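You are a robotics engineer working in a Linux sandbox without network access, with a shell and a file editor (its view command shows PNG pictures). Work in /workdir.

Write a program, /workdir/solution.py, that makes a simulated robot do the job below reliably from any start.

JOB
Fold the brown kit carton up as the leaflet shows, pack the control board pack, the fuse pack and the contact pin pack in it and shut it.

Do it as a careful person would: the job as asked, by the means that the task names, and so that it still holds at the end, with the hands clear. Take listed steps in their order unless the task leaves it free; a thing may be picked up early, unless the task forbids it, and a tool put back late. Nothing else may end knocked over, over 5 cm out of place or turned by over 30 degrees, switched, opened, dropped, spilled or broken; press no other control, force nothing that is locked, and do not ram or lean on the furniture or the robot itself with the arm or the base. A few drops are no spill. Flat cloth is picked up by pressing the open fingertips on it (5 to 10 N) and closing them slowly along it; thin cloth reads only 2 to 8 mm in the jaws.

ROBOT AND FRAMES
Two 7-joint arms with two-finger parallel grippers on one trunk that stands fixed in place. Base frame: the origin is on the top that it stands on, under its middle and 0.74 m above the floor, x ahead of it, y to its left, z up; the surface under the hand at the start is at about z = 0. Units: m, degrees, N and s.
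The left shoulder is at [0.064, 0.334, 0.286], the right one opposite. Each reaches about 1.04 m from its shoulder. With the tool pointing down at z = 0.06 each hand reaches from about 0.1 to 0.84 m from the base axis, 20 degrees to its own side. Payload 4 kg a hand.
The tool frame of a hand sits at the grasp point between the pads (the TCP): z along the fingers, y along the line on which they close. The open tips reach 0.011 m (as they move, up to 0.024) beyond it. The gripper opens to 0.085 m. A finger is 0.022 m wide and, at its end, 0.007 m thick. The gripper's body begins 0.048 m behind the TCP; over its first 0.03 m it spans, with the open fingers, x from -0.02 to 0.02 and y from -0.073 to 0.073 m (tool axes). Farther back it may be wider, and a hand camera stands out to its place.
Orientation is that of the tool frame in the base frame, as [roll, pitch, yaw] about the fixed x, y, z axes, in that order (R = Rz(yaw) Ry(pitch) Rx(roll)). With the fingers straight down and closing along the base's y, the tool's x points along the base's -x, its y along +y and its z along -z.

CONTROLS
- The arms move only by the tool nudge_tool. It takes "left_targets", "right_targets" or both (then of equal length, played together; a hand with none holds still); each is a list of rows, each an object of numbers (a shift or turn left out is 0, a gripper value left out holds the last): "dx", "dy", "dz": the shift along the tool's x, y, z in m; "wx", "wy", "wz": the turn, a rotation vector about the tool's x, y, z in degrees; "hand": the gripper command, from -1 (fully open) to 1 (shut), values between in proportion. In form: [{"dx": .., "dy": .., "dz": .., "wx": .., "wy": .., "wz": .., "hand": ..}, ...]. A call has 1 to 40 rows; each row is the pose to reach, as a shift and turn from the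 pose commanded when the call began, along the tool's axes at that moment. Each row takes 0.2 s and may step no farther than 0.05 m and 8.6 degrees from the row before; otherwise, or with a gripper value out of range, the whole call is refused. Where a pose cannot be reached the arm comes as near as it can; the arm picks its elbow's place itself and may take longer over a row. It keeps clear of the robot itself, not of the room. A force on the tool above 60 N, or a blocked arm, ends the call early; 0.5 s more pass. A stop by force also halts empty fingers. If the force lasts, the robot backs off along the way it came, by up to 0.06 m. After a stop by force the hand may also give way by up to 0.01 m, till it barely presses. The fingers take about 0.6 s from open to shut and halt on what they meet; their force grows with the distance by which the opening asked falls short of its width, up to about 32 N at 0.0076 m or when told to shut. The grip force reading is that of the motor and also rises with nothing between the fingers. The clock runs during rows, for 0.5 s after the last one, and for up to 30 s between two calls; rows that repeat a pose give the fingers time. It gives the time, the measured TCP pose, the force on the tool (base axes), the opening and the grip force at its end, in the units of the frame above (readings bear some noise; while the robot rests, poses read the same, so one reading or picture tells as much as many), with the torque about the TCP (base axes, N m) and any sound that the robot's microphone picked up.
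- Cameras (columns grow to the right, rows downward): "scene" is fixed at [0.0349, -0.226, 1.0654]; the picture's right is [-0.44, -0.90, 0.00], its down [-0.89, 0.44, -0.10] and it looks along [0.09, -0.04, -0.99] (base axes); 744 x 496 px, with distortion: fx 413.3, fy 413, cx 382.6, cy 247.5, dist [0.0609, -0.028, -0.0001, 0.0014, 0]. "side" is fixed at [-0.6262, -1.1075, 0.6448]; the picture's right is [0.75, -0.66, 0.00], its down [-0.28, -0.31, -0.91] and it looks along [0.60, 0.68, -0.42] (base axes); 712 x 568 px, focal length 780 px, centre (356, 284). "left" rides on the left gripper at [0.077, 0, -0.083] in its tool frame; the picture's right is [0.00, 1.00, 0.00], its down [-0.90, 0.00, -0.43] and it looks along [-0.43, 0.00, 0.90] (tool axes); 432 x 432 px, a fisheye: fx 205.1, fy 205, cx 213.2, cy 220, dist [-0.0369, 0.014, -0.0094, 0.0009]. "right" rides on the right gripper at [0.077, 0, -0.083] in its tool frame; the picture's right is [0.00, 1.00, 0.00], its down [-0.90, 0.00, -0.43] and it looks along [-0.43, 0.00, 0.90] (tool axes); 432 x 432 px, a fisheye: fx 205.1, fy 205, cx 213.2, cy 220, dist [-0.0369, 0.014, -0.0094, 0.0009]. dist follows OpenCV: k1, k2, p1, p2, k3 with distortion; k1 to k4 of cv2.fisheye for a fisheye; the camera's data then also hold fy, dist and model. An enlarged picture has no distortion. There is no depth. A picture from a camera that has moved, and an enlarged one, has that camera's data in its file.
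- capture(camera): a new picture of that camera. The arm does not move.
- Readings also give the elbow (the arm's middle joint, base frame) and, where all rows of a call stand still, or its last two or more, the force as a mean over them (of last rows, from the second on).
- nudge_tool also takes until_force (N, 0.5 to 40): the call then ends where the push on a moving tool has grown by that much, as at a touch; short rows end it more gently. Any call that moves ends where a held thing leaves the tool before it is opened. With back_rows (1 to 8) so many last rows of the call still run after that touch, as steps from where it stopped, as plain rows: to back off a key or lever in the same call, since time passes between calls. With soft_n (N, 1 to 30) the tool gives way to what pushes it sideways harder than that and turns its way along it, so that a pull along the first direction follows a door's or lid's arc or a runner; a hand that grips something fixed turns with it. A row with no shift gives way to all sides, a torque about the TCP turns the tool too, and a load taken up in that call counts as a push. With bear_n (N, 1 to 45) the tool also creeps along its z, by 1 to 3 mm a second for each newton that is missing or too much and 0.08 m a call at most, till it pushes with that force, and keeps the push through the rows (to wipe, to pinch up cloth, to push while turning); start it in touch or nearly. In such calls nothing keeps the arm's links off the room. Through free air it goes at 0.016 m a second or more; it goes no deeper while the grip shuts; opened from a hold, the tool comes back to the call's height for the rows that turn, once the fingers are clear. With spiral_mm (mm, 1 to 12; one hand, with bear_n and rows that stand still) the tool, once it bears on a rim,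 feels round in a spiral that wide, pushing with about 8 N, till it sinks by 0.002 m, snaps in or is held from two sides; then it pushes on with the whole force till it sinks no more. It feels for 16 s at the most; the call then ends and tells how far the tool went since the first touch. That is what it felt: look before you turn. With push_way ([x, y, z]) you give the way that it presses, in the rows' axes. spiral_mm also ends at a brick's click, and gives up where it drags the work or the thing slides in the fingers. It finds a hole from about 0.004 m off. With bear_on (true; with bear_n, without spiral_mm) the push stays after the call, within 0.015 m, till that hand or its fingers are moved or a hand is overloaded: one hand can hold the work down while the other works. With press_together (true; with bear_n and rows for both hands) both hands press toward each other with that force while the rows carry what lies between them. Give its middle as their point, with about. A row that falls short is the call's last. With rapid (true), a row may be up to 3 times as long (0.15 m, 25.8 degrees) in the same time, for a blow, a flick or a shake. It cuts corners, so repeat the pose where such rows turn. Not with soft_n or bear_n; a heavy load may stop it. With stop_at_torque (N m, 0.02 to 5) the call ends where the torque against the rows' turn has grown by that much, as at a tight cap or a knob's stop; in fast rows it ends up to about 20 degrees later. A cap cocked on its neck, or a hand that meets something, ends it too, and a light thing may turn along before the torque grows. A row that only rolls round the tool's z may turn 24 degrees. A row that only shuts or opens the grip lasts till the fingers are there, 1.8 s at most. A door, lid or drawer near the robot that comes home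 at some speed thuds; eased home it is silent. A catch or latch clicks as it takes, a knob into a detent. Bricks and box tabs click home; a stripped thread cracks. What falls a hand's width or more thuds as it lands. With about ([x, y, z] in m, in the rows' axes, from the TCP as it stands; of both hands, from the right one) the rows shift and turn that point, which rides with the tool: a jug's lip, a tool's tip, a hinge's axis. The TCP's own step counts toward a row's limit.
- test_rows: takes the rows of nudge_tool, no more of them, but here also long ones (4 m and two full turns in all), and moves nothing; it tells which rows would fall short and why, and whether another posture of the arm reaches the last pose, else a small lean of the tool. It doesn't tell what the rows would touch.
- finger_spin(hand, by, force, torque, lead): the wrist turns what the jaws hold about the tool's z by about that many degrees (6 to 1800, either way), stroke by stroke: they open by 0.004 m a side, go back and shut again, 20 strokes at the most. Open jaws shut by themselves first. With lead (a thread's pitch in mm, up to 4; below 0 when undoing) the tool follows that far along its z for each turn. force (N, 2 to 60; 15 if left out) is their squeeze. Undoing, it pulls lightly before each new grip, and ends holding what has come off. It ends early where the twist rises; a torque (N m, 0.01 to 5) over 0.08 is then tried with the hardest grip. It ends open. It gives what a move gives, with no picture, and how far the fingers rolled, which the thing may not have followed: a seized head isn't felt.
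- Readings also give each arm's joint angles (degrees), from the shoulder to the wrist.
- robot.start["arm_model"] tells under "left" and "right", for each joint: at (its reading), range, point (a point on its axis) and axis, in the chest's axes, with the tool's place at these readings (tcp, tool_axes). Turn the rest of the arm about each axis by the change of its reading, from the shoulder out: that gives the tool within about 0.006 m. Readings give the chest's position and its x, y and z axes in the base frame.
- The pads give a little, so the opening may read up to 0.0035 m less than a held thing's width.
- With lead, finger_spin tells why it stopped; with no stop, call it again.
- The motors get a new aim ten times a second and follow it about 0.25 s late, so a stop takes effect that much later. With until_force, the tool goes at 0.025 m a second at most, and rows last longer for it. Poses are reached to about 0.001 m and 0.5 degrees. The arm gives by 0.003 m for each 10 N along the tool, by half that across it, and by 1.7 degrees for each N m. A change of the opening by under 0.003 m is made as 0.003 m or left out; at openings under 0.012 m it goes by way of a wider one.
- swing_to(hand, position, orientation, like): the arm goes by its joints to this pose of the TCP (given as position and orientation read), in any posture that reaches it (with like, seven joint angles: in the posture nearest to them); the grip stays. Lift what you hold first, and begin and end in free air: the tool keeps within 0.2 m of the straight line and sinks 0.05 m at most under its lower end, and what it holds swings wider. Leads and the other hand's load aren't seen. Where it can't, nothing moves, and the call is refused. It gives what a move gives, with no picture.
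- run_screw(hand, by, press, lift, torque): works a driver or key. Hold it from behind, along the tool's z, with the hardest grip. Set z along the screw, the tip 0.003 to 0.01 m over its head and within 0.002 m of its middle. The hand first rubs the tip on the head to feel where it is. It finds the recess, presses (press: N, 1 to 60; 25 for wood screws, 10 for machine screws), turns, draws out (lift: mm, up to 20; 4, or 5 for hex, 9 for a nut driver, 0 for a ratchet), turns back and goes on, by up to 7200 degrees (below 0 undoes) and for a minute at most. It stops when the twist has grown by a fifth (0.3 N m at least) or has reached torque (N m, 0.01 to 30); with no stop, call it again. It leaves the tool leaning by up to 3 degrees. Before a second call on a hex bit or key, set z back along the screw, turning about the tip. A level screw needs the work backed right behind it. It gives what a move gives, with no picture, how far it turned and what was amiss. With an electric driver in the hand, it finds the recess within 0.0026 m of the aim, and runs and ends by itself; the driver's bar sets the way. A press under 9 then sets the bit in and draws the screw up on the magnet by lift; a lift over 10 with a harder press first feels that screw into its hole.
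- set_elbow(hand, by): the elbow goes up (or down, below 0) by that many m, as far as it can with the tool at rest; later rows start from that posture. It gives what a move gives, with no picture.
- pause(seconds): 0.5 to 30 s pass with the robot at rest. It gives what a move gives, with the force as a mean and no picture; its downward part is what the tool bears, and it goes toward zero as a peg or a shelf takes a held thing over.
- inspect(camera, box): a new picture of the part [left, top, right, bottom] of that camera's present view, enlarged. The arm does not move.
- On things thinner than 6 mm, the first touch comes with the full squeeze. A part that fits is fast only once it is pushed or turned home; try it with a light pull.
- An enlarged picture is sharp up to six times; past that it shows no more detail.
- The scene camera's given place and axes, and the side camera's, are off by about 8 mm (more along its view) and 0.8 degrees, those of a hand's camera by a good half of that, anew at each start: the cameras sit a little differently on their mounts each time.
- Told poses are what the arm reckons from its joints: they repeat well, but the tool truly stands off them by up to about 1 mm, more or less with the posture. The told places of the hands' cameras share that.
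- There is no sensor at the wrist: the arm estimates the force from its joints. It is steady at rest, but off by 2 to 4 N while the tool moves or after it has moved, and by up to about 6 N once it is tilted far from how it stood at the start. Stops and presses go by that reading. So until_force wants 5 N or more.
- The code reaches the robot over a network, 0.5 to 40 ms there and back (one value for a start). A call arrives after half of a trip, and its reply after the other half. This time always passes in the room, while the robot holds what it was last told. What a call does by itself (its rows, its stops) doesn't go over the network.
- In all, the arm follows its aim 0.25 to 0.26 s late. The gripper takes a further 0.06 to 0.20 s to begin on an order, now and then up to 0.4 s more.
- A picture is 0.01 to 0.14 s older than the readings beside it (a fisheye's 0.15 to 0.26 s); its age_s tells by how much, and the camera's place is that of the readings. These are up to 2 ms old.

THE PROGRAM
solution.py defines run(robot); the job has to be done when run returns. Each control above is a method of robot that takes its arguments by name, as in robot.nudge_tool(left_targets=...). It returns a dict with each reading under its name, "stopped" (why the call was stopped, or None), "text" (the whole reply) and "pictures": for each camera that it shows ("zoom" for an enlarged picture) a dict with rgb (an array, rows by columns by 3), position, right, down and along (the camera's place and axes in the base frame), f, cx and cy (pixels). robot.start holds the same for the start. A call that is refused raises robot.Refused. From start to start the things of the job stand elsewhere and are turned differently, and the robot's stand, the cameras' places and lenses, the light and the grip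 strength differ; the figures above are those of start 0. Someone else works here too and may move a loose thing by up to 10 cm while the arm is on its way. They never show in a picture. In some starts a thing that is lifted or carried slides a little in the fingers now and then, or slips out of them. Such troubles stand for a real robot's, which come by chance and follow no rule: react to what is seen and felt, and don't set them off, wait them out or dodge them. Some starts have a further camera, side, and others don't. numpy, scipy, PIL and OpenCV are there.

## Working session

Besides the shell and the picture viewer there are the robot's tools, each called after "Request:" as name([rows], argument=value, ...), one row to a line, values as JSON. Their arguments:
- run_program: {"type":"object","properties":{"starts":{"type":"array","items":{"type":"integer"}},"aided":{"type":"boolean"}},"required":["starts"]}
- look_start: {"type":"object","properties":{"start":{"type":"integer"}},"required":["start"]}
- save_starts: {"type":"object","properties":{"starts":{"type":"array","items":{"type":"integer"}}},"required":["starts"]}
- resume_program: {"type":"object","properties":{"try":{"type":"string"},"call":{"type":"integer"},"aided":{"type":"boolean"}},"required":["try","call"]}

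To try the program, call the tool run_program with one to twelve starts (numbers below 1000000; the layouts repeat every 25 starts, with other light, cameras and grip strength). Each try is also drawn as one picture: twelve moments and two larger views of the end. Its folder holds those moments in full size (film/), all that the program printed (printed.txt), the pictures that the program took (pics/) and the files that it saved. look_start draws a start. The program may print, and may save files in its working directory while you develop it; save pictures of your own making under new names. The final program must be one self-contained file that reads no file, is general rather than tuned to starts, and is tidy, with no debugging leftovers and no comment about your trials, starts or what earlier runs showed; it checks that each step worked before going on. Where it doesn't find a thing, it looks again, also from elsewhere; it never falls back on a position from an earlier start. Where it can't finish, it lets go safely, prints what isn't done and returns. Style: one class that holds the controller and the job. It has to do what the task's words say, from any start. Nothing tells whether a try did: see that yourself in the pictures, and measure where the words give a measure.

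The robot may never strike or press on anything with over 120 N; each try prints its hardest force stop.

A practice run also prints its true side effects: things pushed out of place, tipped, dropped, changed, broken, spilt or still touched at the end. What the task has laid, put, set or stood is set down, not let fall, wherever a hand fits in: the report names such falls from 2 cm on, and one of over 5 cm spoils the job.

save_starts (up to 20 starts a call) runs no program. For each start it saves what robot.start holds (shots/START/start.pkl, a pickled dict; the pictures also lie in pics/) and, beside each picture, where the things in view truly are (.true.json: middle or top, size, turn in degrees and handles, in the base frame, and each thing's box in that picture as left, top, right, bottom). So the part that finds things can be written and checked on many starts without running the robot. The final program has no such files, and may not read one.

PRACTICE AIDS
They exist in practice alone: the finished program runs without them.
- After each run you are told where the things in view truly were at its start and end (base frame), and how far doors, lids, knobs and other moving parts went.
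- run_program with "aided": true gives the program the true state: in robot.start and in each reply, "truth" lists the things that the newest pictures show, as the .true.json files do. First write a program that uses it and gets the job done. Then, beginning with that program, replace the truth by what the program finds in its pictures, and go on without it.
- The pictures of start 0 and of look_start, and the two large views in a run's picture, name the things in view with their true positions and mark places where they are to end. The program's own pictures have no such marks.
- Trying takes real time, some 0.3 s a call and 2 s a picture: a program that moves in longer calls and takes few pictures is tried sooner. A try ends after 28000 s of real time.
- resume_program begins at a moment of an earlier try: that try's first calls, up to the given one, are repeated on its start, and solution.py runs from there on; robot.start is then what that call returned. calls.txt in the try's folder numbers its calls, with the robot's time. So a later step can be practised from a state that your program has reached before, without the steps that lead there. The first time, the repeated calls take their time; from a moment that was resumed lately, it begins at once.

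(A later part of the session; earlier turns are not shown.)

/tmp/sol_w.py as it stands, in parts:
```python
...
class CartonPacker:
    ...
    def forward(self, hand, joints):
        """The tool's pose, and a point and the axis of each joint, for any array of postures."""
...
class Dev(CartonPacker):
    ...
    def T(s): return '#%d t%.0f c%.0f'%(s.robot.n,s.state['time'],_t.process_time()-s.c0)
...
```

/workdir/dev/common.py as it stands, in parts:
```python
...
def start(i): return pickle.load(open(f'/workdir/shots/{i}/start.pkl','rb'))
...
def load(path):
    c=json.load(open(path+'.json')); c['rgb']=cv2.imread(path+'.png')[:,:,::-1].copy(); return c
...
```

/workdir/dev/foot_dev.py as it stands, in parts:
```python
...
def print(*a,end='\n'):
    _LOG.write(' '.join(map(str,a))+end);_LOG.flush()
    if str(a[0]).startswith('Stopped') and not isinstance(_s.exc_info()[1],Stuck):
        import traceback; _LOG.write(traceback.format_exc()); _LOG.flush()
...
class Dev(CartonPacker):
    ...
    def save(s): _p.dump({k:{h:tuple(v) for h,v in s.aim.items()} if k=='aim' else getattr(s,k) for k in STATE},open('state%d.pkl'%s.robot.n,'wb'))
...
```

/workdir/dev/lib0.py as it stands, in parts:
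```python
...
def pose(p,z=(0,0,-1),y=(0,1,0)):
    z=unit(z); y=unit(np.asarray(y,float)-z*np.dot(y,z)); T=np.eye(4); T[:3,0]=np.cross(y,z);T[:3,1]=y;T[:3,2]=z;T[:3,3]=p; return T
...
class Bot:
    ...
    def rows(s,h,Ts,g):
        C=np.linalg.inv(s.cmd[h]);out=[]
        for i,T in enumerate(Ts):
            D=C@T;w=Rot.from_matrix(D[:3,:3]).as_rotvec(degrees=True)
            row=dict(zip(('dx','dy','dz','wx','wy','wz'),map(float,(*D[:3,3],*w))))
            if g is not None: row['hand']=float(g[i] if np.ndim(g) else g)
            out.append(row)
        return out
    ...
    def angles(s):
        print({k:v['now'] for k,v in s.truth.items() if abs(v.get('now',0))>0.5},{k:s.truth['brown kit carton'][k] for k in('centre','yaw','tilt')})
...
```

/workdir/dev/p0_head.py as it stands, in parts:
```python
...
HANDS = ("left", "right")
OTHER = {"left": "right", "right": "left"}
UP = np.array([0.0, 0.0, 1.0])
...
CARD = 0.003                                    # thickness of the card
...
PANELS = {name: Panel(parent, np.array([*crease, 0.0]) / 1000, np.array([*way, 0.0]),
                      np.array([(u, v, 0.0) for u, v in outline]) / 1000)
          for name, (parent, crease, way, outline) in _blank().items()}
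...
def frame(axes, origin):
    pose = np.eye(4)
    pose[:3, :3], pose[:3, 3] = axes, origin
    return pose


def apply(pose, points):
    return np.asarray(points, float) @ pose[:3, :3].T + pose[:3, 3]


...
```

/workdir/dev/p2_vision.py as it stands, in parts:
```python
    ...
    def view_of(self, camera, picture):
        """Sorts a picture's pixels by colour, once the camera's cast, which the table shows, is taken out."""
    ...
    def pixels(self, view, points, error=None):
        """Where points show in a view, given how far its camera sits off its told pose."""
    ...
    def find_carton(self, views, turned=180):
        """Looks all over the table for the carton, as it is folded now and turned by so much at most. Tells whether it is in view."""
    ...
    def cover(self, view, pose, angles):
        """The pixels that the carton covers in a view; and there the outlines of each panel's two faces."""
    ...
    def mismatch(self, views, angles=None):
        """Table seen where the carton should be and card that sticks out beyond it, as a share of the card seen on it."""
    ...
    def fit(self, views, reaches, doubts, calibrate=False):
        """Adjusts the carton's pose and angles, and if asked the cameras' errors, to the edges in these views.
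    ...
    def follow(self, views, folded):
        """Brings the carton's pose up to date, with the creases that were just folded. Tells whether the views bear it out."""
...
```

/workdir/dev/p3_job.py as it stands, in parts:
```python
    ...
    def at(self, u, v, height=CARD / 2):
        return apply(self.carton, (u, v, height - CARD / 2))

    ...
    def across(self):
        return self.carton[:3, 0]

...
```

```bash
cd /workdir/dev; export OMP_NUM_THREADS=1 OPENBLAS_NUM_THREADS=1; cat rec.py; cat > off.py <<'EOF'
# offline look at the pictures of a clean run
import sys,types,importlib.util; sys.path.insert(0,'/workdir/dev')
from common import *
np.set_printoptions(precision=4,suppress=True,linewidth=200)
src=''.join(open('/workdir/dev/'+f).read() for f in('p0_head.py','p1_motion.py','p2_vision.py','p3_job.py'))
exec(src)
class Off(CartonPacker):
    def __init__(s,run,layout):
        s.dir='/workdir/runs/%s/pics/'%run
        super().__init__(types.SimpleNamespace(start=start(layout)))
    def v(s,*names): return [s.view_of(n.split('_')[1],load(s.dir+n)) for n in names]
    def cal(s,scene,close):
        scene=s.v(*scene); close=s.v(*close); s.find_carton(scene[:1]); by=s.carton; s.find_carton(close)
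        s.camera_errors['scene']=np.r_[(s.carton-by)[:3,3]@scene[0].pose[:3,:3],0,0,0]
        s.fit(scene+close,(0.015,0.008,0.004,0.003,0.002),{},calibrate=True); s.angles=dict.fromkeys(PANELS,0.0)
        if s.across[0]<0: s.carton=s.carton@np.diag([-1,1,1,1])
    def draw(s,views,path='/workdir/dev/s1.png',k=2):
        out=[]
        for v in views:
            im=cv2.resize(v.colours.astype(np.uint8)[:,:,::-1],None,fx=k,fy=k,interpolation=cv2.INTER_CUBIC)
            for both in s.cover(v,s.carton,s.angles)[1]: cv2.polylines(im,[np.round((both.mean(0)+.5)*k-.5).astype(np.int32)],True,(0,255,255),1)
            c=(s.pixels(v,s.at(0,.05,.04))*k).astype(int); h=300; im=cv2.copyMakeBorder(im,h,h,h,h,0); out.append(im[c[1]:c[1]+2*h,c[0]:c[0]+2*h])
        while len(out)%3: out.append(out[0]*0)
        cv2.imwrite(path,np.vstack([np.hstack(out[i:i+3]) for i in range(0,len(out),3)]))
EOF
cat > /tmp/a.py <<'EOF'
import sys; sys.path.insert(0,'/workdir/dev')
from off import *
d=Off('085_start210',10)
d.cal(['014_scene','075_scene'],['019_left','023_left','027_left','032_left','045_right','052_right','060_right','066_right'])
print(d.carton,d.camera_errors)
pickle.dump(d.camera_errors,open('/tmp/err210.pkl','wb'))
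base={**d.angles,'far side':89,'near side':89,'far front ear':90,'near front ear':90,'far back ear':85,'near back ear':85,'front':90,'rim':88,'inner':91,'flap':55,'far wing':93,'near wing':93,'back':37,'lid':-4}
a=np.radians(168); pose=frame(np.column_stack([-np.array([np.cos(a),np.sin(a),0]),(-np.sin(a),np.cos(a),0),UP]),(.244,.001,CARD/2))
for names in (('786_scene','787_left','788_right'),('894_left','895_right'),('900_left','901_right')):
    d.carton,d.angles=pose,base; V=d.v(*names)
    print(d.follow(V,['far wing','near wing','flap','back','lid']),d.carton[:2,3],{k:round(v) for k,v in d.angles.items()},d.mismatch(V))
W=V
d.carton,d.angles=pose,{**base,'back':46,'lid':17,'flap':62}; V=d.v('916_scene','917_left','918_right')
print(d.follow(V,['far wing','near wing','flap','back','lid']),d.carton[:2,3],{k:round(v) for k,v in d.angles.items()},d.mismatch(V))
d.draw([V[0],V[2]],k=3)
for n in('900_left','901_right','906_left','907_right'):
    v=d.v(n)[0]; R=v.pose[:3,:3]@np.array([[0,1,0],[-.902,0,-.431],[-.431,0,.902]]); p=v.pose[:3,3]-R@(0.077,0,-.083)
    print(n,apply(np.linalg.inv(pose),p),pose[:3,:3].T@R[:,2])
EOF
python3 /tmp/a.py
```

```text
import sys,time; sys.path.insert(0,'/workdir/dev')
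from fake import *
np.set_printoptions(precision=2,suppress=True,linewidth=200)
class Run:
    def __init__(s,D):
        s.D=D=D if D[0]=='/' else '/workdir/runs/'+D
        calls=[int(l.split()[0]) for l in open(D+'/calls.txt') if l.split()[-1] in('capture','inspect')] if os.path.exists(D+'/calls.txt') else None
        F=sorted([f[:-4] for f in glob.glob(D+'/pics/*.png') if not os.path.basename(f).startswith('000') and os.path.exists(f[:-4]+'.json')],key=lambda f:int(os.path.basename(f).split('_')[0]))
        s.file=dict(zip(calls,F)); s.calls=calls; s.records=pickle.load(open(D+'/records.pkl','rb')) if os.path.exists(D+'/records.pkl') else []
        s.d=CartonPacker(Fake(0)); s.d.look=None
    def view(s,n):
        f=s.file[n]; return s.d.view_of(f.split('_')[-1],load(f))
    def rgb(s,n): return load(s.file[n])['rgb']
    def setup(s,r):
        d=s.d; d.carton,d.angles,d.camera_errors,d.casts=r['carton'],r['angles'],dict(r['errors']),dict(r['casts'])
        return [s.view(x['n']) for x in r['shots']]
    def draw(s,n,view,pose,angles,scale=2,reach=0.004):
        im=cv2.resize(s.rgb(n),None,fx=scale,fy=scale,interpolation=cv2.INTER_CUBIC)
        for both in s.d.cover(view,pose,angles)[1]:
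            cv2.polylines(im,[np.round(16*np.clip((both[1]+.5)*scale-.5,-4000,4000)).astype(np.int32)],True,(255,0,0),1,cv2.LINE_AA,4)
        for p in s.d.edges(view,pose,angles,reach)[3]: cv2.circle(im,np.round((p+.5)*scale-.5).astype(int),1,(255,255,0),-1)
        return im
def sheet(ims,cols,name='s1.png'):
    h=max(i.shape[0] for i in ims);w=max(i.shape[1] for i in ims); S=np.zeros((h*((len(ims)+cols-1)//cols),w*cols,3),np.uint8)
    for k,i in enumerate(ims): S[k//cols*h:k//cols*h+i.shape[0],k%cols*w:k%cols*w+i.shape[1]]=i
    cv2.imwrite('/workdir/dev/'+name,S[:,:,::-1])
[[ 0.9989  0.0459  0.      0.034 ]
 [ 0.0459 -0.9989  0.     -0.1423]
 [ 0.      0.      1.      0.0015]
 [ 0.      0.      0.      1.    ]] {'scene': array([-0.001 ,  0.0013,  0.016 , -0.0011,  0.0035,  0.001 ]), 'left': array([-0.0007, -0.0011, -0.0002,  0.0054,  0.0045, -0.001 ]), 'right': array([-0.0009,  0.0046,  0.0058, -0.011 , -0.003 , -0.0103])}
True [0.2694 0.0054] {'floor': 0, 'front': 90, 'rim': 88, 'inner': 91, 'back': 34, 'lid': -31, 'flap': -45, 'far side': 88, 'far front ear': 90, 'far back ear': 85, 'far wing': 94, 'near side': 89, 'near front ear': 90, 'near back ear': 85, 'near wing': 89} 0.002057041918301493
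True [0.2435 0.0037] {'floor': 0, 'front': 89, 'rim': 88, 'inner': 91, 'back': 34, 'lid': -32, 'flap': 54, 'far side': 88, 'far front ear': 90, 'far back ear': 85, 'far wing': 93, 'near side': 92, 'near front ear': 90, 'near back ear': 85, 'near wing': 94} 0.0013062119297941844
True [0.2432 0.0029] {'floor': 0, 'front': 89, 'rim': 88, 'inner': 91, 'back': 34, 'lid': -31, 'flap': 55, 'far side': 88, 'far front ear': 90, 'far back ear': 85, 'far wing': 95, 'near side': 92, 'near front ear': 90, 'near back ear': 85, 'near wing': 94} 0.002954324310046677
True [0.2443 0.0006] {'floor': 0, 'front': 89, 'rim': 88, 'inner': 91, 'back': 45, 'lid': 18, 'flap': 63, 'far side': 89, 'far front ear': 90, 'far back ear': 85, 'far wing': 95, 'near side': 89, 'near front ear': 90, 'near back ear': 85, 'near wing': 93} 0.0011206263034370036
900_left [ 0.048  -0.0974  0.065 ] [-0.0068  0.5998 -0.7997]
901_right [0.0226 0.3377 0.0929] [-0.38   -0.3306 -0.8635]
906_left [ 0.0479 -0.0988  0.1254] [-0.0056  0.599  -0.8003]
907_right [0.0241 0.0678 0.2239] [-0.3387 -0.3264 -0.8821]
```

View /workdir/dev/s1.png

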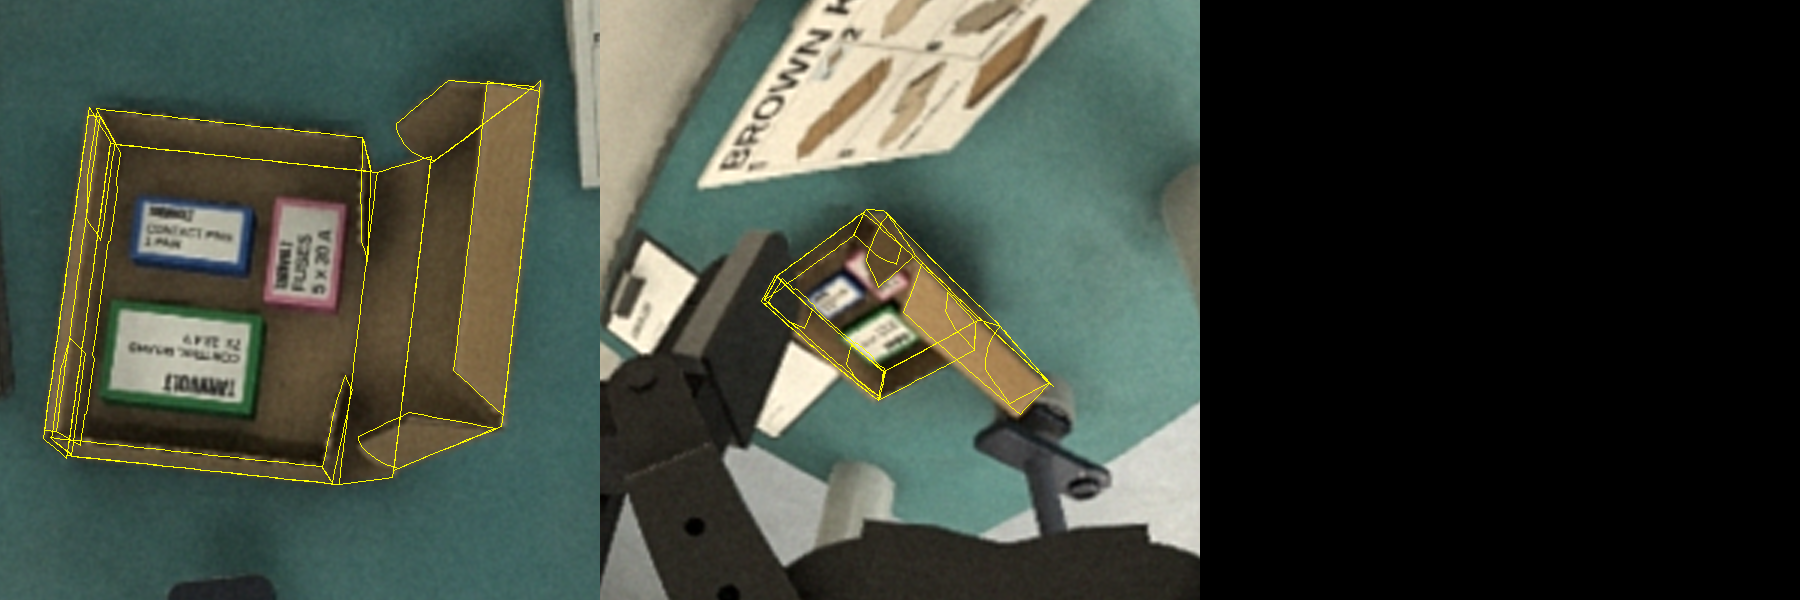

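```bash
cd /workdir/runs/085_start210; sed -n 700,760p calls.txt | awk '{printf "%s %s %s | ", $1,$2,substr($4,1,5)}'; echo; python3 - <<'EOF'
from PIL import Image
names=('761_left','762_right','767_left','768_right','777_left','778_right','786_scene','787_left','788_right','795_left','796_right','802_left')
W=Image.new('RGB',(432*4,432*3))
for k,n in enumerate(names):
    i=Image.open('pics/'+n+'.png').convert('RGB')
    if 'scene' in n: i=i.crop((100,0,532,432))
    W.paste(i,(432*(k%4),432*(k//4)))
W.save('/workdir/dev/s1.png')
EOF
cd ..; grep -h "track.*'lid'\|moved.*'lid'" 08[12]_*/log.txt | grep -v "lid': (9" | cut -c1-170
```

```text
700 1188.3 swing | 701 1190.5 swing | 702 1191.6 nudge | 703 1192.6 pause | 704 1192.6 captu | 705 1192.6 captu | 706 1193.8 nudge | 707 1195.3 nudge | 708 1196.0 nudge | 709 1197.0 pause | 710 1197.0 captu | 711 1197.0 captu | 712 1198.6 nudge | 713 1199.7 nudge | 714 1203.2 nudge | 715 1208.7 pause | 716 1209.4 nudge | 717 1210.5 nudge | 718 1211.5 nudge | 719 1212.5 pause | 720 1212.5 captu | 721 1212.6 captu | 722 1214.2 nudge | 723 1216.5 swing | 724 1218.6 swing | 725 1220.8 swing | 726 1222.6 swing | 727 1224.0 swing | 728 1225.0 pause | 729 1225.0 captu | 730 1225.1 captu | 731 1225.1 captu | 732 1239.6 swing | 733 1241.4 swing | 734 1243.3 swing | 735 1245.3 swing | 736 1246.8 nudge | 737 1247.8 pause | 738 1247.8 captu | 739 1247.8 captu | 740 1249.1 nudge | 741 1250.2 nudge | 742 1254.7 nudge | 743 1256.6 nudge | 744 1257.6 pause | 745 1257.6 captu | 746 1257.6 captu | 747 1260.7 swing | 748 1262.8 swing | 749 1264.1 nudge | 750 1265.1 pause | 751 1265.1 captu | 752 1266.5 nudge | 753 1267.5 pause | 754 1267.6 captu | 755 1269.3 nudge | 756 1270.9 nudge | 757 1272.6 nudge | 758 1274.8 swing | 759 1277.1 swing | 760 1285.7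 swing | 
#753 t1227 c136  track [ 0.24  -0.123] 1 err [ 0.5 -2.3] -0.5 {'back': (42, 38), 'lid': (-7, 0), 'flap': (57, 49), 'far wing': (98, 90)} shots5
#797 t1304 c147  track [ 0.24  -0.123] 1 err [ 0.2 -2.2] -0.0 {'lid': (-7, 0), 'far wing': (98, 90)} 
#839 t1372 c154  track [ 0.24  -0.123] 1 err [-0.5 -1.4] 0.1 {'lid': (-6, 0), 'flap': (57, 49), 'far wing': (97, 90)} 
#846 t1377 c154  track [ 0.24  -0.124] 1 err [-1.3 -0.8] 0.0 {'lid': (-6, 0), 'flap': (57, 49), 'far wing': (97, 90)} 
#716 t1132 c120  track [ 0.239 -0.165] -0 err [0.5 0.7] -0.3 {'back': (39, 38), 'lid': (-3, 0)} shots5
#564 t958 c90  track [0.242 0.082] 0 err [-0.4 -0.4] 0.0 {'back': (36, 36), 'lid': (0, 1), 'far wing': (95, 90)} shots5
#737 t1176 c140  track [ 0.24  -0.128] -1 err [-0.6  1.1] -0.2 {'back': (37, 37), 'lid': (0, -1), 'far wing': (98, 90)} shots5
#786 t1241 c138  track [ 0.263 -0.   ] -2 err [ 1.4 -3.3] -0.5 {'back': (45, 37), 'lid': (-24, -11), 'flap': (53, 44)} shots5
#804 t1276 c142  track [ 0.262 -0.002] -2 err [ 0.3 -1.5] -0.3 {'back': (45, 37), 'lid': (-24, -11)} 
#829 t1326 c147  track [ 0.262 -0.002] -2 err [ 1.1 -0.6] -0.4 {'back': (45, 37), 'lid': (-24, -11)} 
#854 t1361 c151  track [ 0.262 -0.002] -2 err [ 0.9 -1.5] -0.3 {'back': (45, 37), 'lid': (-24, -11)} 
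#871 t1386 c152  track [ 0.262 -0.002] -2 err [ 0.9 -0.4] -0.4 {'lid': (-23, -11), 'flap': (53, 44)} 
#878 t1392 c152  track [ 0.262 -0.002] -2 err [ 1.5 -1. ] -0.3 {'lid': (-23, -11), 'flap': (53, 44)} 
#927 t1455 c155  moved14 [ 0.143 -0.008] -0 err [2.7 0.1] 0.1 {'lid': (89, 95), 'flap': (91, 85)} 
#823 t1328 c128  track [0.27  0.006] -21 err [-0.6 -1.9] -0.0 {'back': (29, 37), 'lid': (11, 0)} shots5
#831 t1347 c133  track [0.269 0.005] -21 err [ 0.7 -0.5] -0.1 {'back': (30, 37), 'lid': (10, 0)} 
#839 t1356 c133  moved9 [ 0.228 -0.058] -14 err [ 0.9 -0.6] -0.1 {'back': (28, 35), 'lid': (7, -1)} 
#887 t1441 c147  track [ 0.228 -0.058] -14 err [0.9 0.1] -0.5 {'back': (29, 35), 'lid': (7, -1)} 
#922 t1494 c158  track [ 0.228 -0.058] -14 err [0.5 1.1] -0.2 {'back': (29, 35), 'lid': (7, -1)} 
#931 t1504 c158  moved7 [ 0.23  -0.042] -12 err [0.5 0.5] -0.0 {'lid': (7, -1)} 
#945 t1530 c160  track [ 0.23  -0.042] -12 err [-0.  -0.9] -0.1 {'lid': (7, -1)} 
#952 t1536 c160  track [ 0.23  -0.042] -12 err [-0.3 -1. ] -0.1 {'lid': (7, -1)} 
#993 t1586 c162  track [ 0.233 -0.033] -11 err [ 1.3 -1.5] 0.2 {'lid': (89, 94), 'flap': (91, 86)} 
#1001 t1598 c163  moved26 [ 0.125 -0.137] 1 err [ 1.8 -1.2] -0.0 {'lid': (89, 95), 'flap': (91, 85)} 
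#1007 t1603 c163  track [ 0.125 -0.137] 1 err [ 2.1 -1.2] -0.0 {'lid': (89, 95), 'flap': (91, 85)} 
#1015 t1611 c163  track [ 0.133 -0.127] 0 err [ 2.6 -1.6] -0.1 {'lid': (88, 95), 'flap': (91, 85)} 
#698 t1146 c126  track [ 0.239 -0.123] 0 err [2.3 0. ] 0.0 {'back': (39, 36), 'lid': (-2, 4), 'far wing': (96, 90)} shots5
#879 t1413 c156  moved6 [ 0.191 -0.126] 0 err [ 1.9 -1.7] 0.1 {'lid': (89, 95), 'flap': (91, 85)} 
#660 t1074 c119  track [ 0.238 -0.123] -0 err [-0.1 -2.5] -0.0 {'back': (34, 34), 'lid': (3, 3), 'far wing': (99, 90)} shots5
#616 t1026 c110  track [0.244 0.162] -1 err [ 0.3 -0.6] 0.2 {'back': (37, 37), 'lid': (-5, -5), 'far wing': (98, 89)} shots6
#774 t1260 c149  track [ 0.272 -0.003] -14 err [-1.5 -2.4] -0.1 {'back': (48, 38), 'lid': (-15, 0)} shots5
#819 t1341 c159  track [ 0.271 -0.004] -14 err [-1.4 -0.8] 0.1 {'back': (47, 38), 'lid': (-15, 0)} 
#863 t1414 c165  track [ 0.271 -0.004] -14 err [-1.  -0.7] 0.2 {'lid': (-14, 0)} 
#870 t1420 c165  track [ 0.271 -0.004] -14 err [-0.4 -1.2] 0.2 {'lid': (-14, 0)} 
#909 t1469 c168  track [0.274 0.006] -12 err [-2.3  0.1] -0.2 {'lid': (87, 94), 'flap': (91, 86)} 
#918 t1482 c168  moved36 [0.12 0.13] -13 err [-1.2 -0.3] -0.1 {'lid': (88, 95), 'flap': (91, 85)} 
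#924 t1487 c168  track [0.12 0.13] -13 err [-1.  -0.1] -0.1 {'lid': (89, 95), 'flap': (91, 85)} 
#933 t1496 c169  track [0.137 0.115] -12 err [-0.3 -0.2] -0.2 {'lid': (89, 95), 'flap': (91, 85)} 
#785 t1230 c139  track [ 0.238 -0.166] -0 err [1.5 1.1] -0.1 {'back': (38, 37), 'lid': (-1, -1), 'far wing': (96, 90)} shots5
#966 t1492 c176  track [ 0.284 -0.025] -20 err [0.8 0.2] 0.2 {'back': (39, 36), 'lid': (-4, -1)} shots5
#562 t972 c92  track [0.239 0.164] 1 err [-0.5 -1.6] -0.3 {'back': (38, 38), 'lid': (-2, -1)} shots5
#609 t1031 c102  track [0.243 0.165] -0 err [2.5 0.2] 0.1 {'back': (42, 38), 'lid': (-6, 0), 'far wing': (96, 90)} shots5
#557 t966 c89  moved5 [0.242 0.001] 0 err [ 0.4 -2.3] 0.1 {'back': (35, 36), 'lid': (0, -1), 'far wing': (97, 90)} shots5
#736 t1202 c126  track [0.225 0.164] -0 err [-0.3 -0.4] -0.4 {'back': (37, 38), 'lid': (0, 0), 'far wing': (96, 90)} shots5
#622 t1035 c103  track [0.243 0.166] 0 err [-1.5 -1.6] -1.0 {'back': (36, 37), 'lid': (-2, -1), 'flap': (56, 46), 'far wing': (98, 91)} shots5
#569 t940 c87  track [0.241 0.082] -1 err [-0.9 -2.4] 0.3 {'back': (29, 38), 'lid': (10, 0), 'far wing': (95, 89)} shots5
#611 t1004 c89  track [0.241 0.082] -1 err [ 2.2 -1.7] 0.4 {'back': (32, 38), 'lid': (7, 0)} 
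#652 t1073 c91  track [0.241 0.082] -1 err [-0.  1.] 0.7 {'lid': (7, 0)} 
#659 t1079 c91  track [0.241 0.082] -1 err [-0.1  1. ] 0.8 {'lid': (7, 0)} 
#690 t1115 c92  moved6 [0.242 0.072] -1 err [-0.9 -0.2] 0.1 {'back': (89, 88), 'lid': (89, 93), 'flap': (91, 86)} 
#601 t997 c101  moved6 [0.239 0.163] -1 err [-0.4 -2. ] 0.5 {'back': (38, 38), 'lid': (-4, 0), 'flap': (60, 54), 'far wing': (96, 90)} shots5
#691 t1130 c114 BADVISION track [ 0.239 -0.128] -0 err [-0.6  5.5] 0.4 {'back': (36, 37), 'lid': (1, -1), 'far wing': (97, 91)} shots5
#814 t1317 c136  moved6 [ 0.24  -0.118] 1 err [-1.3  0.8] 0.2 {'back': (89, 88), 'lid': (89, 94), 'flap': (91, 86), 'far wing': (96, 91)} 
#822 t1328 c138  track [ 0.24  -0.118] 1 err [-1.  -0.1] 0.4 {'lid': (85, 94), 'far wing': (96, 91)} 
#831 t1340 c138  moved7 [ 0.213 -0.086] -10 err [-0.9 -0.3] 0.2 {'lid': (85, 95), 'flap': (91, 85), 'far wing': (96, 91)} 
#553 t944 c90  track [0.239 0.165] 1 err [-0.4 -0.5] 0.1 {'back': (38, 38), 'lid': (-3, 0)} shots5
#566 t959 c106  track [0.239 0.167] 0 err [-0.6 -1.5] -0.2 {'back': (39, 38), 'lid': (-4, 0), 'far wing': (95, 90)} shots5
#687 t1128 c112  moved6 [0.24  0.158] -1 err [ 0.2 -0.1] 0.1 {'back': (88, 88), 'lid': (89, 94), 'flap': (91, 86)} 
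```

View /workdir/dev/s1.png

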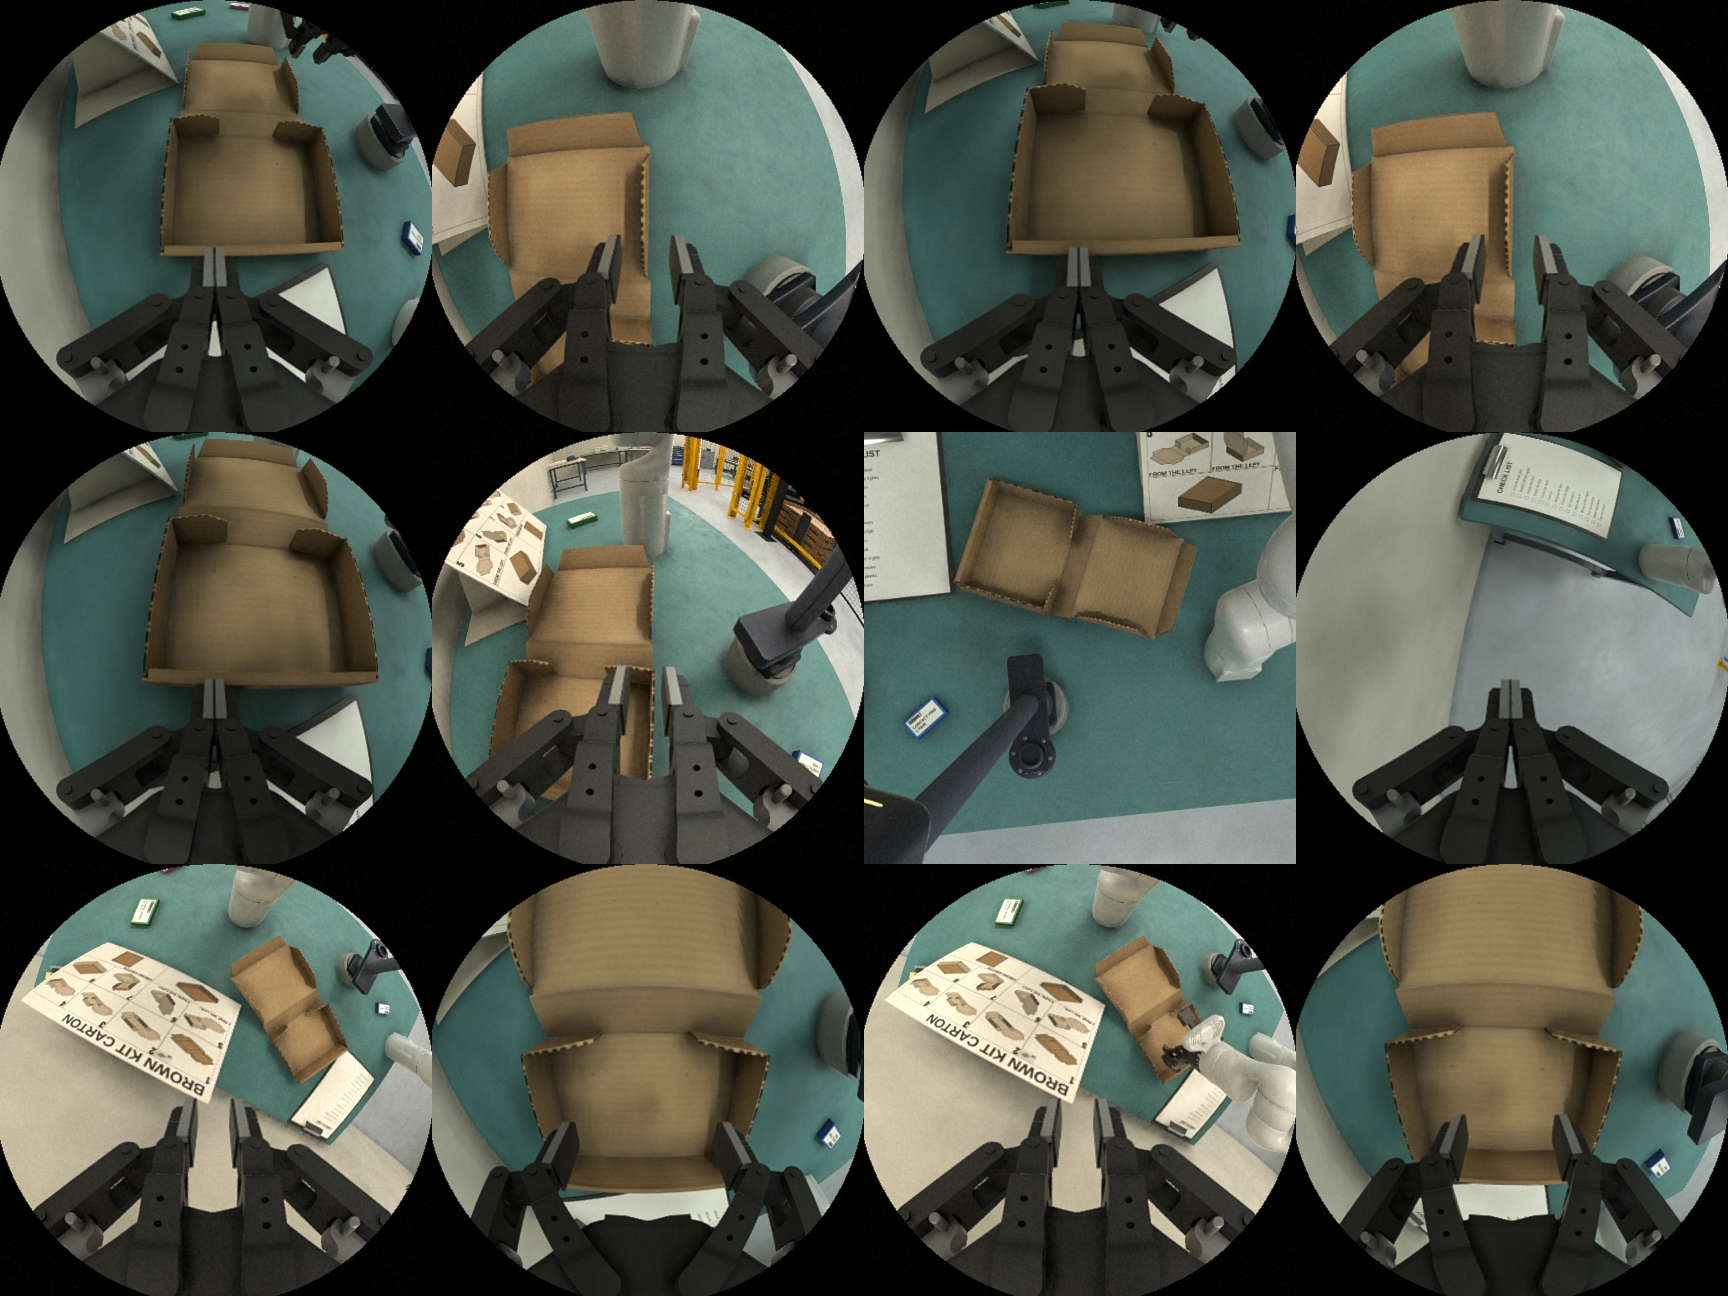

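```bash
cd /workdir/dev; export OMP_NUM_THREADS=1 OPENBLAS_NUM_THREADS=1; cat > /tmp/a.py <<'EOF'
import sys; sys.path.insert(0,'/workdir/dev')
from off import *
d=Off('085_start210',10); rows=[]
for f in sorted(glob.glob('/workdir/runs/07[79]_*/records.pkl')+glob.glob('/workdir/runs/08[12]_*/records.pkl')):
    R=pickle.load(open(f,'rb'))
    for k,r in enumerate(R):
        if r['folded'][:1]==['back'] or r['folded'][:2]==['back','lid']:
            if r['angles']['lid']>50: continue
            s=r['shots'][0]; h=max(HANDS,key=lambda h:s['widths'][h]); P=np.linalg.inv(r['carton'])@d.forward(h,np.radians(s['joints'][h]))[0]
            s0=R[k-1]['shots'][0]; P0=np.linalg.inv(r['carton'])@d.forward(h,np.radians(s0['joints'][h]))[0]
            o=OTHER[h]; Q=np.linalg.inv(r['carton'])@d.forward(o,np.radians(s['joints'][o]))[0]
            t=r['truth'][1]; lean=lambda P:np.degrees(np.arctan2(-P[1,2],-P[2,2]))
            rows.append((t.get('lid',99),f.split('/')[-2],h[0],'near' if P[0,3]<0 else 'far ','cam->flap' if P0[1,0]>0 else 'cam->front','%.0f %.0f'%(lean(P0),lean(P)),'pin',Q[:3,3].round(3),{n:round(t[n]) for n in('back','flap','far wing','near wing') if n in t},round(r['angles']['flap'])))
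for r in sorted(rows,key=lambda r:r[0]): print(*r)
for n in('768_right','778_right'):
    v=d.v(n)[0]; R=v.pose[:3,:3]@np.array([[0,1,0],[-.902,0,-.431],[-.431,0,.902]]); a=np.radians(168); L=np.array([-np.sin(a),np.cos(a),0])
    print(n,np.degrees(np.arctan2(-R[:,2]@L,-R[2,2])),R[:,0]@L)
EOF
python3 /tmp/a.py
```

```text
-10.7 081_start108 r near cam->front -20 -45 pin [ 0.05  -0.097  0.065] {'back': 37, 'flap': 44, 'far wing': 96, 'near wing': 89} 42
-4.9 079_start64 l far  cam->flap 20 -51 pin [-0.045 -0.095  0.066] {'back': 37, 'flap': 54, 'far wing': 90, 'near wing': 96} 60
-4.6 081_start114 l far  cam->flap 20 -51 pin [-0.046 -0.095  0.066] {'back': 37, 'flap': 53, 'far wing': 89, 'near wing': 95} 58
-0.7 081_start150 r near cam->front -20 -55 pin [ 0.051 -0.096  0.064] {'back': 36, 'flap': 43, 'far wing': 96, 'near wing': 91} 44
-0.6 081_start106 r far  cam->front -20 -56 pin [-0.045 -0.093  0.067] {'back': 37, 'flap': 50, 'far wing': 90, 'near wing': 96} 50
-0.6 081_start122 r far  cam->flap 20 -51 pin [-0.046 -0.095  0.064] {'back': 37, 'flap': 48, 'far wing': 90, 'near wing': 96} 48
-0.6 082_start101 l far  cam->flap 20 -51 pin [-0.044 -0.094  0.065] {'back': 38, 'flap': 49, 'far wing': 90, 'near wing': 97} 50
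-0.6 082_start109 r far  cam->flap 0 -53 pin [-0.047 -0.042  0.027] {'back': 36, 'flap': 54, 'far wing': 90, 'near wing': 96} 54
-0.6 082_start115 l far  cam->flap 20 -51 pin [-0.046 -0.096  0.064] {'back': 37, 'flap': 46, 'far wing': 91, 'near wing': 96} 48
-0.6 082_start119 r far  cam->front -20 -55 pin [-0.045 -0.092  0.067] {'back': 37, 'flap': 53, 'far wing': 91, 'near wing': 96} 51
-0.5 079_start66 l far  cam->flap 20 -51 pin [-0.045 -0.095  0.064] {'back': 38, 'flap': 54, 'far wing': 90, 'near wing': 96} 54
-0.5 079_start71 l far  cam->flap 20 -51 pin [-0.045 -0.095  0.064] {'back': 38, 'flap': 54, 'far wing': 90, 'near wing': 97} 57
-0.5 079_start73 l far  cam->flap 20 -51 pin [-0.046 -0.095  0.065] {'back': 38, 'flap': 49, 'far wing': 90, 'near wing': 96} 51
-0.5 079_start81 r far  cam->flap 20 -51 pin [-0.045 -0.095  0.065] {'back': 38, 'flap': 50, 'far wing': 90, 'near wing': 98} 52
-0.5 079_start92 l far  cam->flap 20 -40 pin [-0.045 -0.096  0.064] {'back': 38, 'flap': 54, 'far wing': 90, 'near wing': 96} 60
-0.5 081_start102 r far  cam->front -20 -55 pin [-0.046 -0.094  0.067] {'back': 38, 'flap': 49, 'far wing': 90, 'near wing': 97} 49
-0.5 081_start104 r far  cam->flap 20 -51 pin [-0.046 -0.096  0.065] {'back': 38, 'flap': 54, 'far wing': 90, 'near wing': 96} 56
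-0.5 081_start110 r near cam->flap -20 -55 pin [ 0.048 -0.098  0.064] {'back': 37, 'flap': 51, 'far wing': 94, 'near wing': 90} 50
-0.5 081_start120 r near cam->flap -20 -55 pin [ 0.048 -0.097  0.065] {'back': 38, 'flap': 50, 'far wing': 97, 'near wing': 89} 49
-0.5 082_start107 l far  cam->flap 20 -51 pin [-0.046 -0.095  0.065] {'back': 38, 'flap': 53, 'far wing': 90, 'near wing': 96} 56
-0.5 082_start112 l far  cam->front -20 -55 pin [-0.046 -0.092  0.068] {'back': 38, 'flap': 50, 'far wing': 90, 'near wing': 95} 50
-0.5 082_start116 r far  cam->flap -20 -44 pin [-0.05  -0.036  0.027] {'back': 38, 'flap': 54, 'far wing': 89, 'near wing': 96} 54
-0.5 082_start123 l far  cam->flap 20 -51 pin [-0.045 -0.095  0.064] {'back': 38, 'flap': 50, 'far wing': 90, 'near wing': 97} 54
-0.5 082_start124 l far  cam->flap 20 -51 pin [-0.046 -0.095  0.064] {'back': 38, 'flap': 54, 'far wing': 90, 'near wing': 96} 57
-0.4 082_start117 l far  cam->flap 20 -51 pin [-0.045 -0.097  0.066] {'back': 38, 'flap': 54, 'far wing': 90, 'near wing': 96} 61
0.6 081_start105 r far  cam->front -20 -55 pin [-0.046 -0.041  0.027] {'back': 36, 'flap': 54, 'far wing': 90, 'near wing': 95} 55
3.3 081_start113 r far  cam->front -20 -55 pin [-0.046 -0.093  0.068] {'back': 34, 'flap': 48, 'far wing': 90, 'near wing': 97} 49
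3.5 081_start111 r far  cam->front -20 -55 pin [-0.045 -0.093  0.067] {'back': 36, 'flap': 46, 'far wing': 90, 'near wing': 96} 45
4.4 079_start55 r far  cam->front -20 -55 pin [-0.047 -0.04   0.026] {'back': 33, 'flap': 21, 'far wing': 90, 'near wing': 95} 56
6.3 079_start95 r near cam->flap -20 -45 pin [ 0.048 -0.096  0.065] {'back': 34, 'flap': 55, 'far wing': 96, 'near wing': 90} 56
99 077_start27 r far  cam->flap 20 -51 pin [-0.046 -0.094  0.065] {'back': 38, 'far wing': 90} 55
99 077_start28 l far  cam->front -0 -53 pin [-0.05  -0.035  0.027] {'back': 38, 'far wing': 90} 56
99 077_start36 r far  cam->front -0 -42 pin [-0.049 -0.04   0.025] {'back': 36, 'far wing': 90} 49
99 077_start37 l far  cam->front 0 -42 pin [-0.049 -0.04   0.025] {'back': 36, 'far wing': 90} 50
99 077_start43 l far  cam->front -0 -42 pin [-0.05  -0.04   0.025] {'back': 36, 'far wing': 90} 52
99 077_start44 r near cam->front -20 -55 pin [ 0.049 -0.096  0.064] {'back': 38, 'near wing': 89} 54
99 077_start47 r far  cam->front -0 -42 pin [-0.05  -0.04   0.025] {'back': 38, 'far wing': 90} 52
99 077_start49 l far  cam->front 0 -42 pin [-0.05  -0.04   0.025] {'back': 36, 'far wing': 91} 49
768_right -19.743844575527184 0.9287951330119616
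778_right -55.08778694381175 0.5613793410032545
```

```bash
cd /workdir/runs; for d in 08[12]_*; do echo -n "$d "; grep -A40 "== lid" $d/log.txt | grep "^   w" | head -5 | sed -E 's/^   w (\[[^]]*\]).*lag (\[[^]]*\]).*/\1/' | tr '\n' ' '; echo; done; grep -A22 "== lid" 081_start108/log.txt | cut -c1-200; grep -l "does not go in" 0[678]*/log.txt
```

```text
081_start102 [999, 0, 49] [90, 49, 49] [90, 64, 49] [90, 64, 49] [90, 64, 49] 
081_start104 [999, 0, 54] [90, 50, 54] [90, 64, 54] [90, 64, 54] [90, 64, 54] 
081_start105 [999, 1, 54] [90, 49, 54] [90, 64, 54] [90, 64, 54] [90, 64, 54] 
081_start106 [999, -1, 50] [90, 50, 50] [90, 65, 50] [90, 64, 50] [90, 64, 50] 
081_start108 [999, -11, 44] [90, 49, 44] [90, 65, 44] [90, 63, 44] [90, 64, 44] 
081_start110 [999, -1, 51] [90, 49, 51] [90, 65, 51] [90, 64, 51] [90, 64, 51] 
081_start111 [999, 3, 46] [90, 49, 46] [90, 64, 46] [90, 63, 46] [90, 63, 46] 
081_start113 [999, 3, 48] [90, 49, 48] [90, 64, 48] [90, 64, 48] [90, 64, 48] 
081_start114 [999, -5, 53] [90, 48, 53] [90, 64, 53] [90, 63, 53] [90, 63, 53] 
081_start120 [999, 0, 50] [90, 49, 50] [90, 65, 50] [90, 64, 50] [90, 64, 50] 
081_start122 [999, -1, 48] [90, 50, 48] [90, 64, 48] [90, 64, 48] [90, 64, 48] 
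081_start150 [999, -1, 43] [90, 49, 43] [90, 65, 43] [90, 64, 43] [90, 64, 43] 
082_start101 [999, -1, 49] [90, 50, 49] [90, 65, 49] [90, 64, 49] [90, 64, 49] 
082_start103 
082_start107 [999, -1, 53] [90, 49, 53] [90, 65, 53] [90, 63, 53] [90, 63, 53] 
082_start109 [999, -1, 54] [90, 49, 54] [90, 65, 54] [90, 63, 53] [90, 63, 53] 
082_start112 [999, -1, 50] [90, 48, 50] [90, 64, 50] [90, 63, 50] [90, 63, 50] 
082_start115 [999, -1, 46] [90, 48, 46] [90, 64, 46] [90, 64, 46] [90, 63, 46] 
082_start116 [999, 0, 54] [90, 49, 54] [90, 64, 54] [90, 64, 54] [90, 64, 54] 
082_start117 [999, 0, 54] [90, 49, 54] [90, 65, 54] [90, 64, 54] [90, 64, 54] 
082_start118 
082_start119 [999, -1, 53] [90, 49, 53] [90, 65, 53] [90, 64, 53] [90, 64, 53] 
082_start123 [999, -1, 50] [90, 50, 50] [90, 65, 50] [90, 64, 50] [90, 64, 50] 
082_start124 [999, 0, 54] [90, 49, 54] [90, 64, 54] [90, 64, 54] [90, 64, 54] 
#860 t1369 c152 == lid r -0.2 -0.3 v c2.9 pin 0.03,-0.08 -0.2 0.6 u c-0.0
#871 t1386 c152  track [ 0.262 -0.002] -2 err [ 0.9 -0.4] -0.4 {'lid': (-23, -11), 'flap': (53, 44)} 
#878 t1392 c152  track [ 0.262 -0.002] -2 err [ 1.5 -1. ] -0.3 {'lid': (-23, -11), 'flap': (53, 44)} 
   w [999, -11, 44] [-1.5 -0.9] 0.3   #880 t1393 c152 r tip [ 18.6 331.1  23.5] lag [-0.2 -0.6 -0.5] F [-1. -1.  2.] w 0.0852 
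   w [90, 49, 44] [-1.5 -1.1] 0.2   #882 t1401 c153 r tip [ 16.3  35.9 111.2] lag [-0.3 -0.5  0.3] F [0. 1. 4.] w 0.0852 
   w [90, 65, 44] [-1.5 -1.1] 0.2   #884 t1403 c153 r tip [16.9 20.  85.5] lag [ 0.3  0.1 -0.3] F [-1.  0.  1.] w 0.0852 
   w [90, 63, 44] [-1.5 -0.9] 0.3   #886 t1405 c153 r tip [15.2 42.5 66.7] lag [-0.1  0.4  0.2] F [-0. -1.  0.] w 0.0852 
   w [90, 64, 44] [-1.5 -1.1] 0.2   #888 t1407 c153 l tip [  28.4 -117.3   69. ] lag [-0.1 -0.4  0.3] F [ 1.  2. -0.] w 0.0 
   w [90, 64, 44] [-1.4  0.4] 1.0   #890 t1408 c153 r tip [15.6 42.4 66.6] lag [0.3 0.3 0.1] F [ 1. -1.  1.] w 0.0852 
   w [90, 64, 44] [-1.4  0.4] 1.0   #892 t1410 c153 l tip [ 29.7 -96.7 108.5] lag [-0.4 -0.6  0.4] F [-1.  0. -0.] w 0.0 
   w [89, 65, 104] [-1.1  0.9] 0.9   #894 t1412 c153 l tip [ 28.7 -67.7  85.7] lag [ 0.2 -2.5 -0.3] F [ 1. -3.  0.] w 0.0 
   w [87, 82, 102] [-1.1  0.9] 0.9   #896 t1415 c153 r tip [16.3 41.6 53.7] lag [-0.   1.8  1.3] F [-1.  5.  4.] w 0.0852 
  #896 t1415 c153 l tip [ 28.1 -72.6  56.8] lag [-0.4 -2.   0.9] F [ 0. -3.  2.] w 0.0 
   w [86, 82, 92] [-1.3 -2.3] 0.5   #898 t1418 c153 l tip [  28.8 -120.2  106.3] lag [0.3 0.2 0.4] F [-0.  1.  0.] w 0.0 
   w [87, 86, 91] [-0.9 -4.5] 1.1   #900 t1419 c153 r tip [16.5 35.7 48.1] lag [-0.1 -0.4  1.1] F [-0.  0.  3.] w 0.0852 
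   w [88, 93, 87] [-0.9 -6. ] 1.2   #902 t1420 c153 r tip [17.7 32.4 39.8] lag [ 0.2 -0.4  0.9] F [-0.  1.  5.] w 0.0852 
   w [88, 94, 86] [-0.9 -6. ] 1.2   #905 t1428 c153 r tip [ 17.6  37.9 126.5] lag [ 0.1  0.  -0. ] F [-1. -1.  2.] w 0.0852 
#909 t1430 c154  moved5 [0.263 0.008] -1 err [ 0.  -0.7] -0.2 {'back': (88, 88), 'lid': (90, 94), 'flap': (91, 86)} 
#919 t1444 c155  track [0.263 0.008] -1 err [ 2.4 -0.1] -0.2 {'flap': (91, 86)} 
#927 t1455 c155  moved14 [ 0.143 -0.008] -0 err [2.7 0.1] 0.1 {'lid': (89, 95), 'flap': (91, 85)} 
#944 t1487 c157 leaflet from [ 0.396 -0.165] 0.1 aim [ 0.292 -0.188] 12.8 seen [ 0.285 -0.187] 13.5 true [ 0.285 -0.186] 14.0 tilt 0
#945 t1488 c157 END
```

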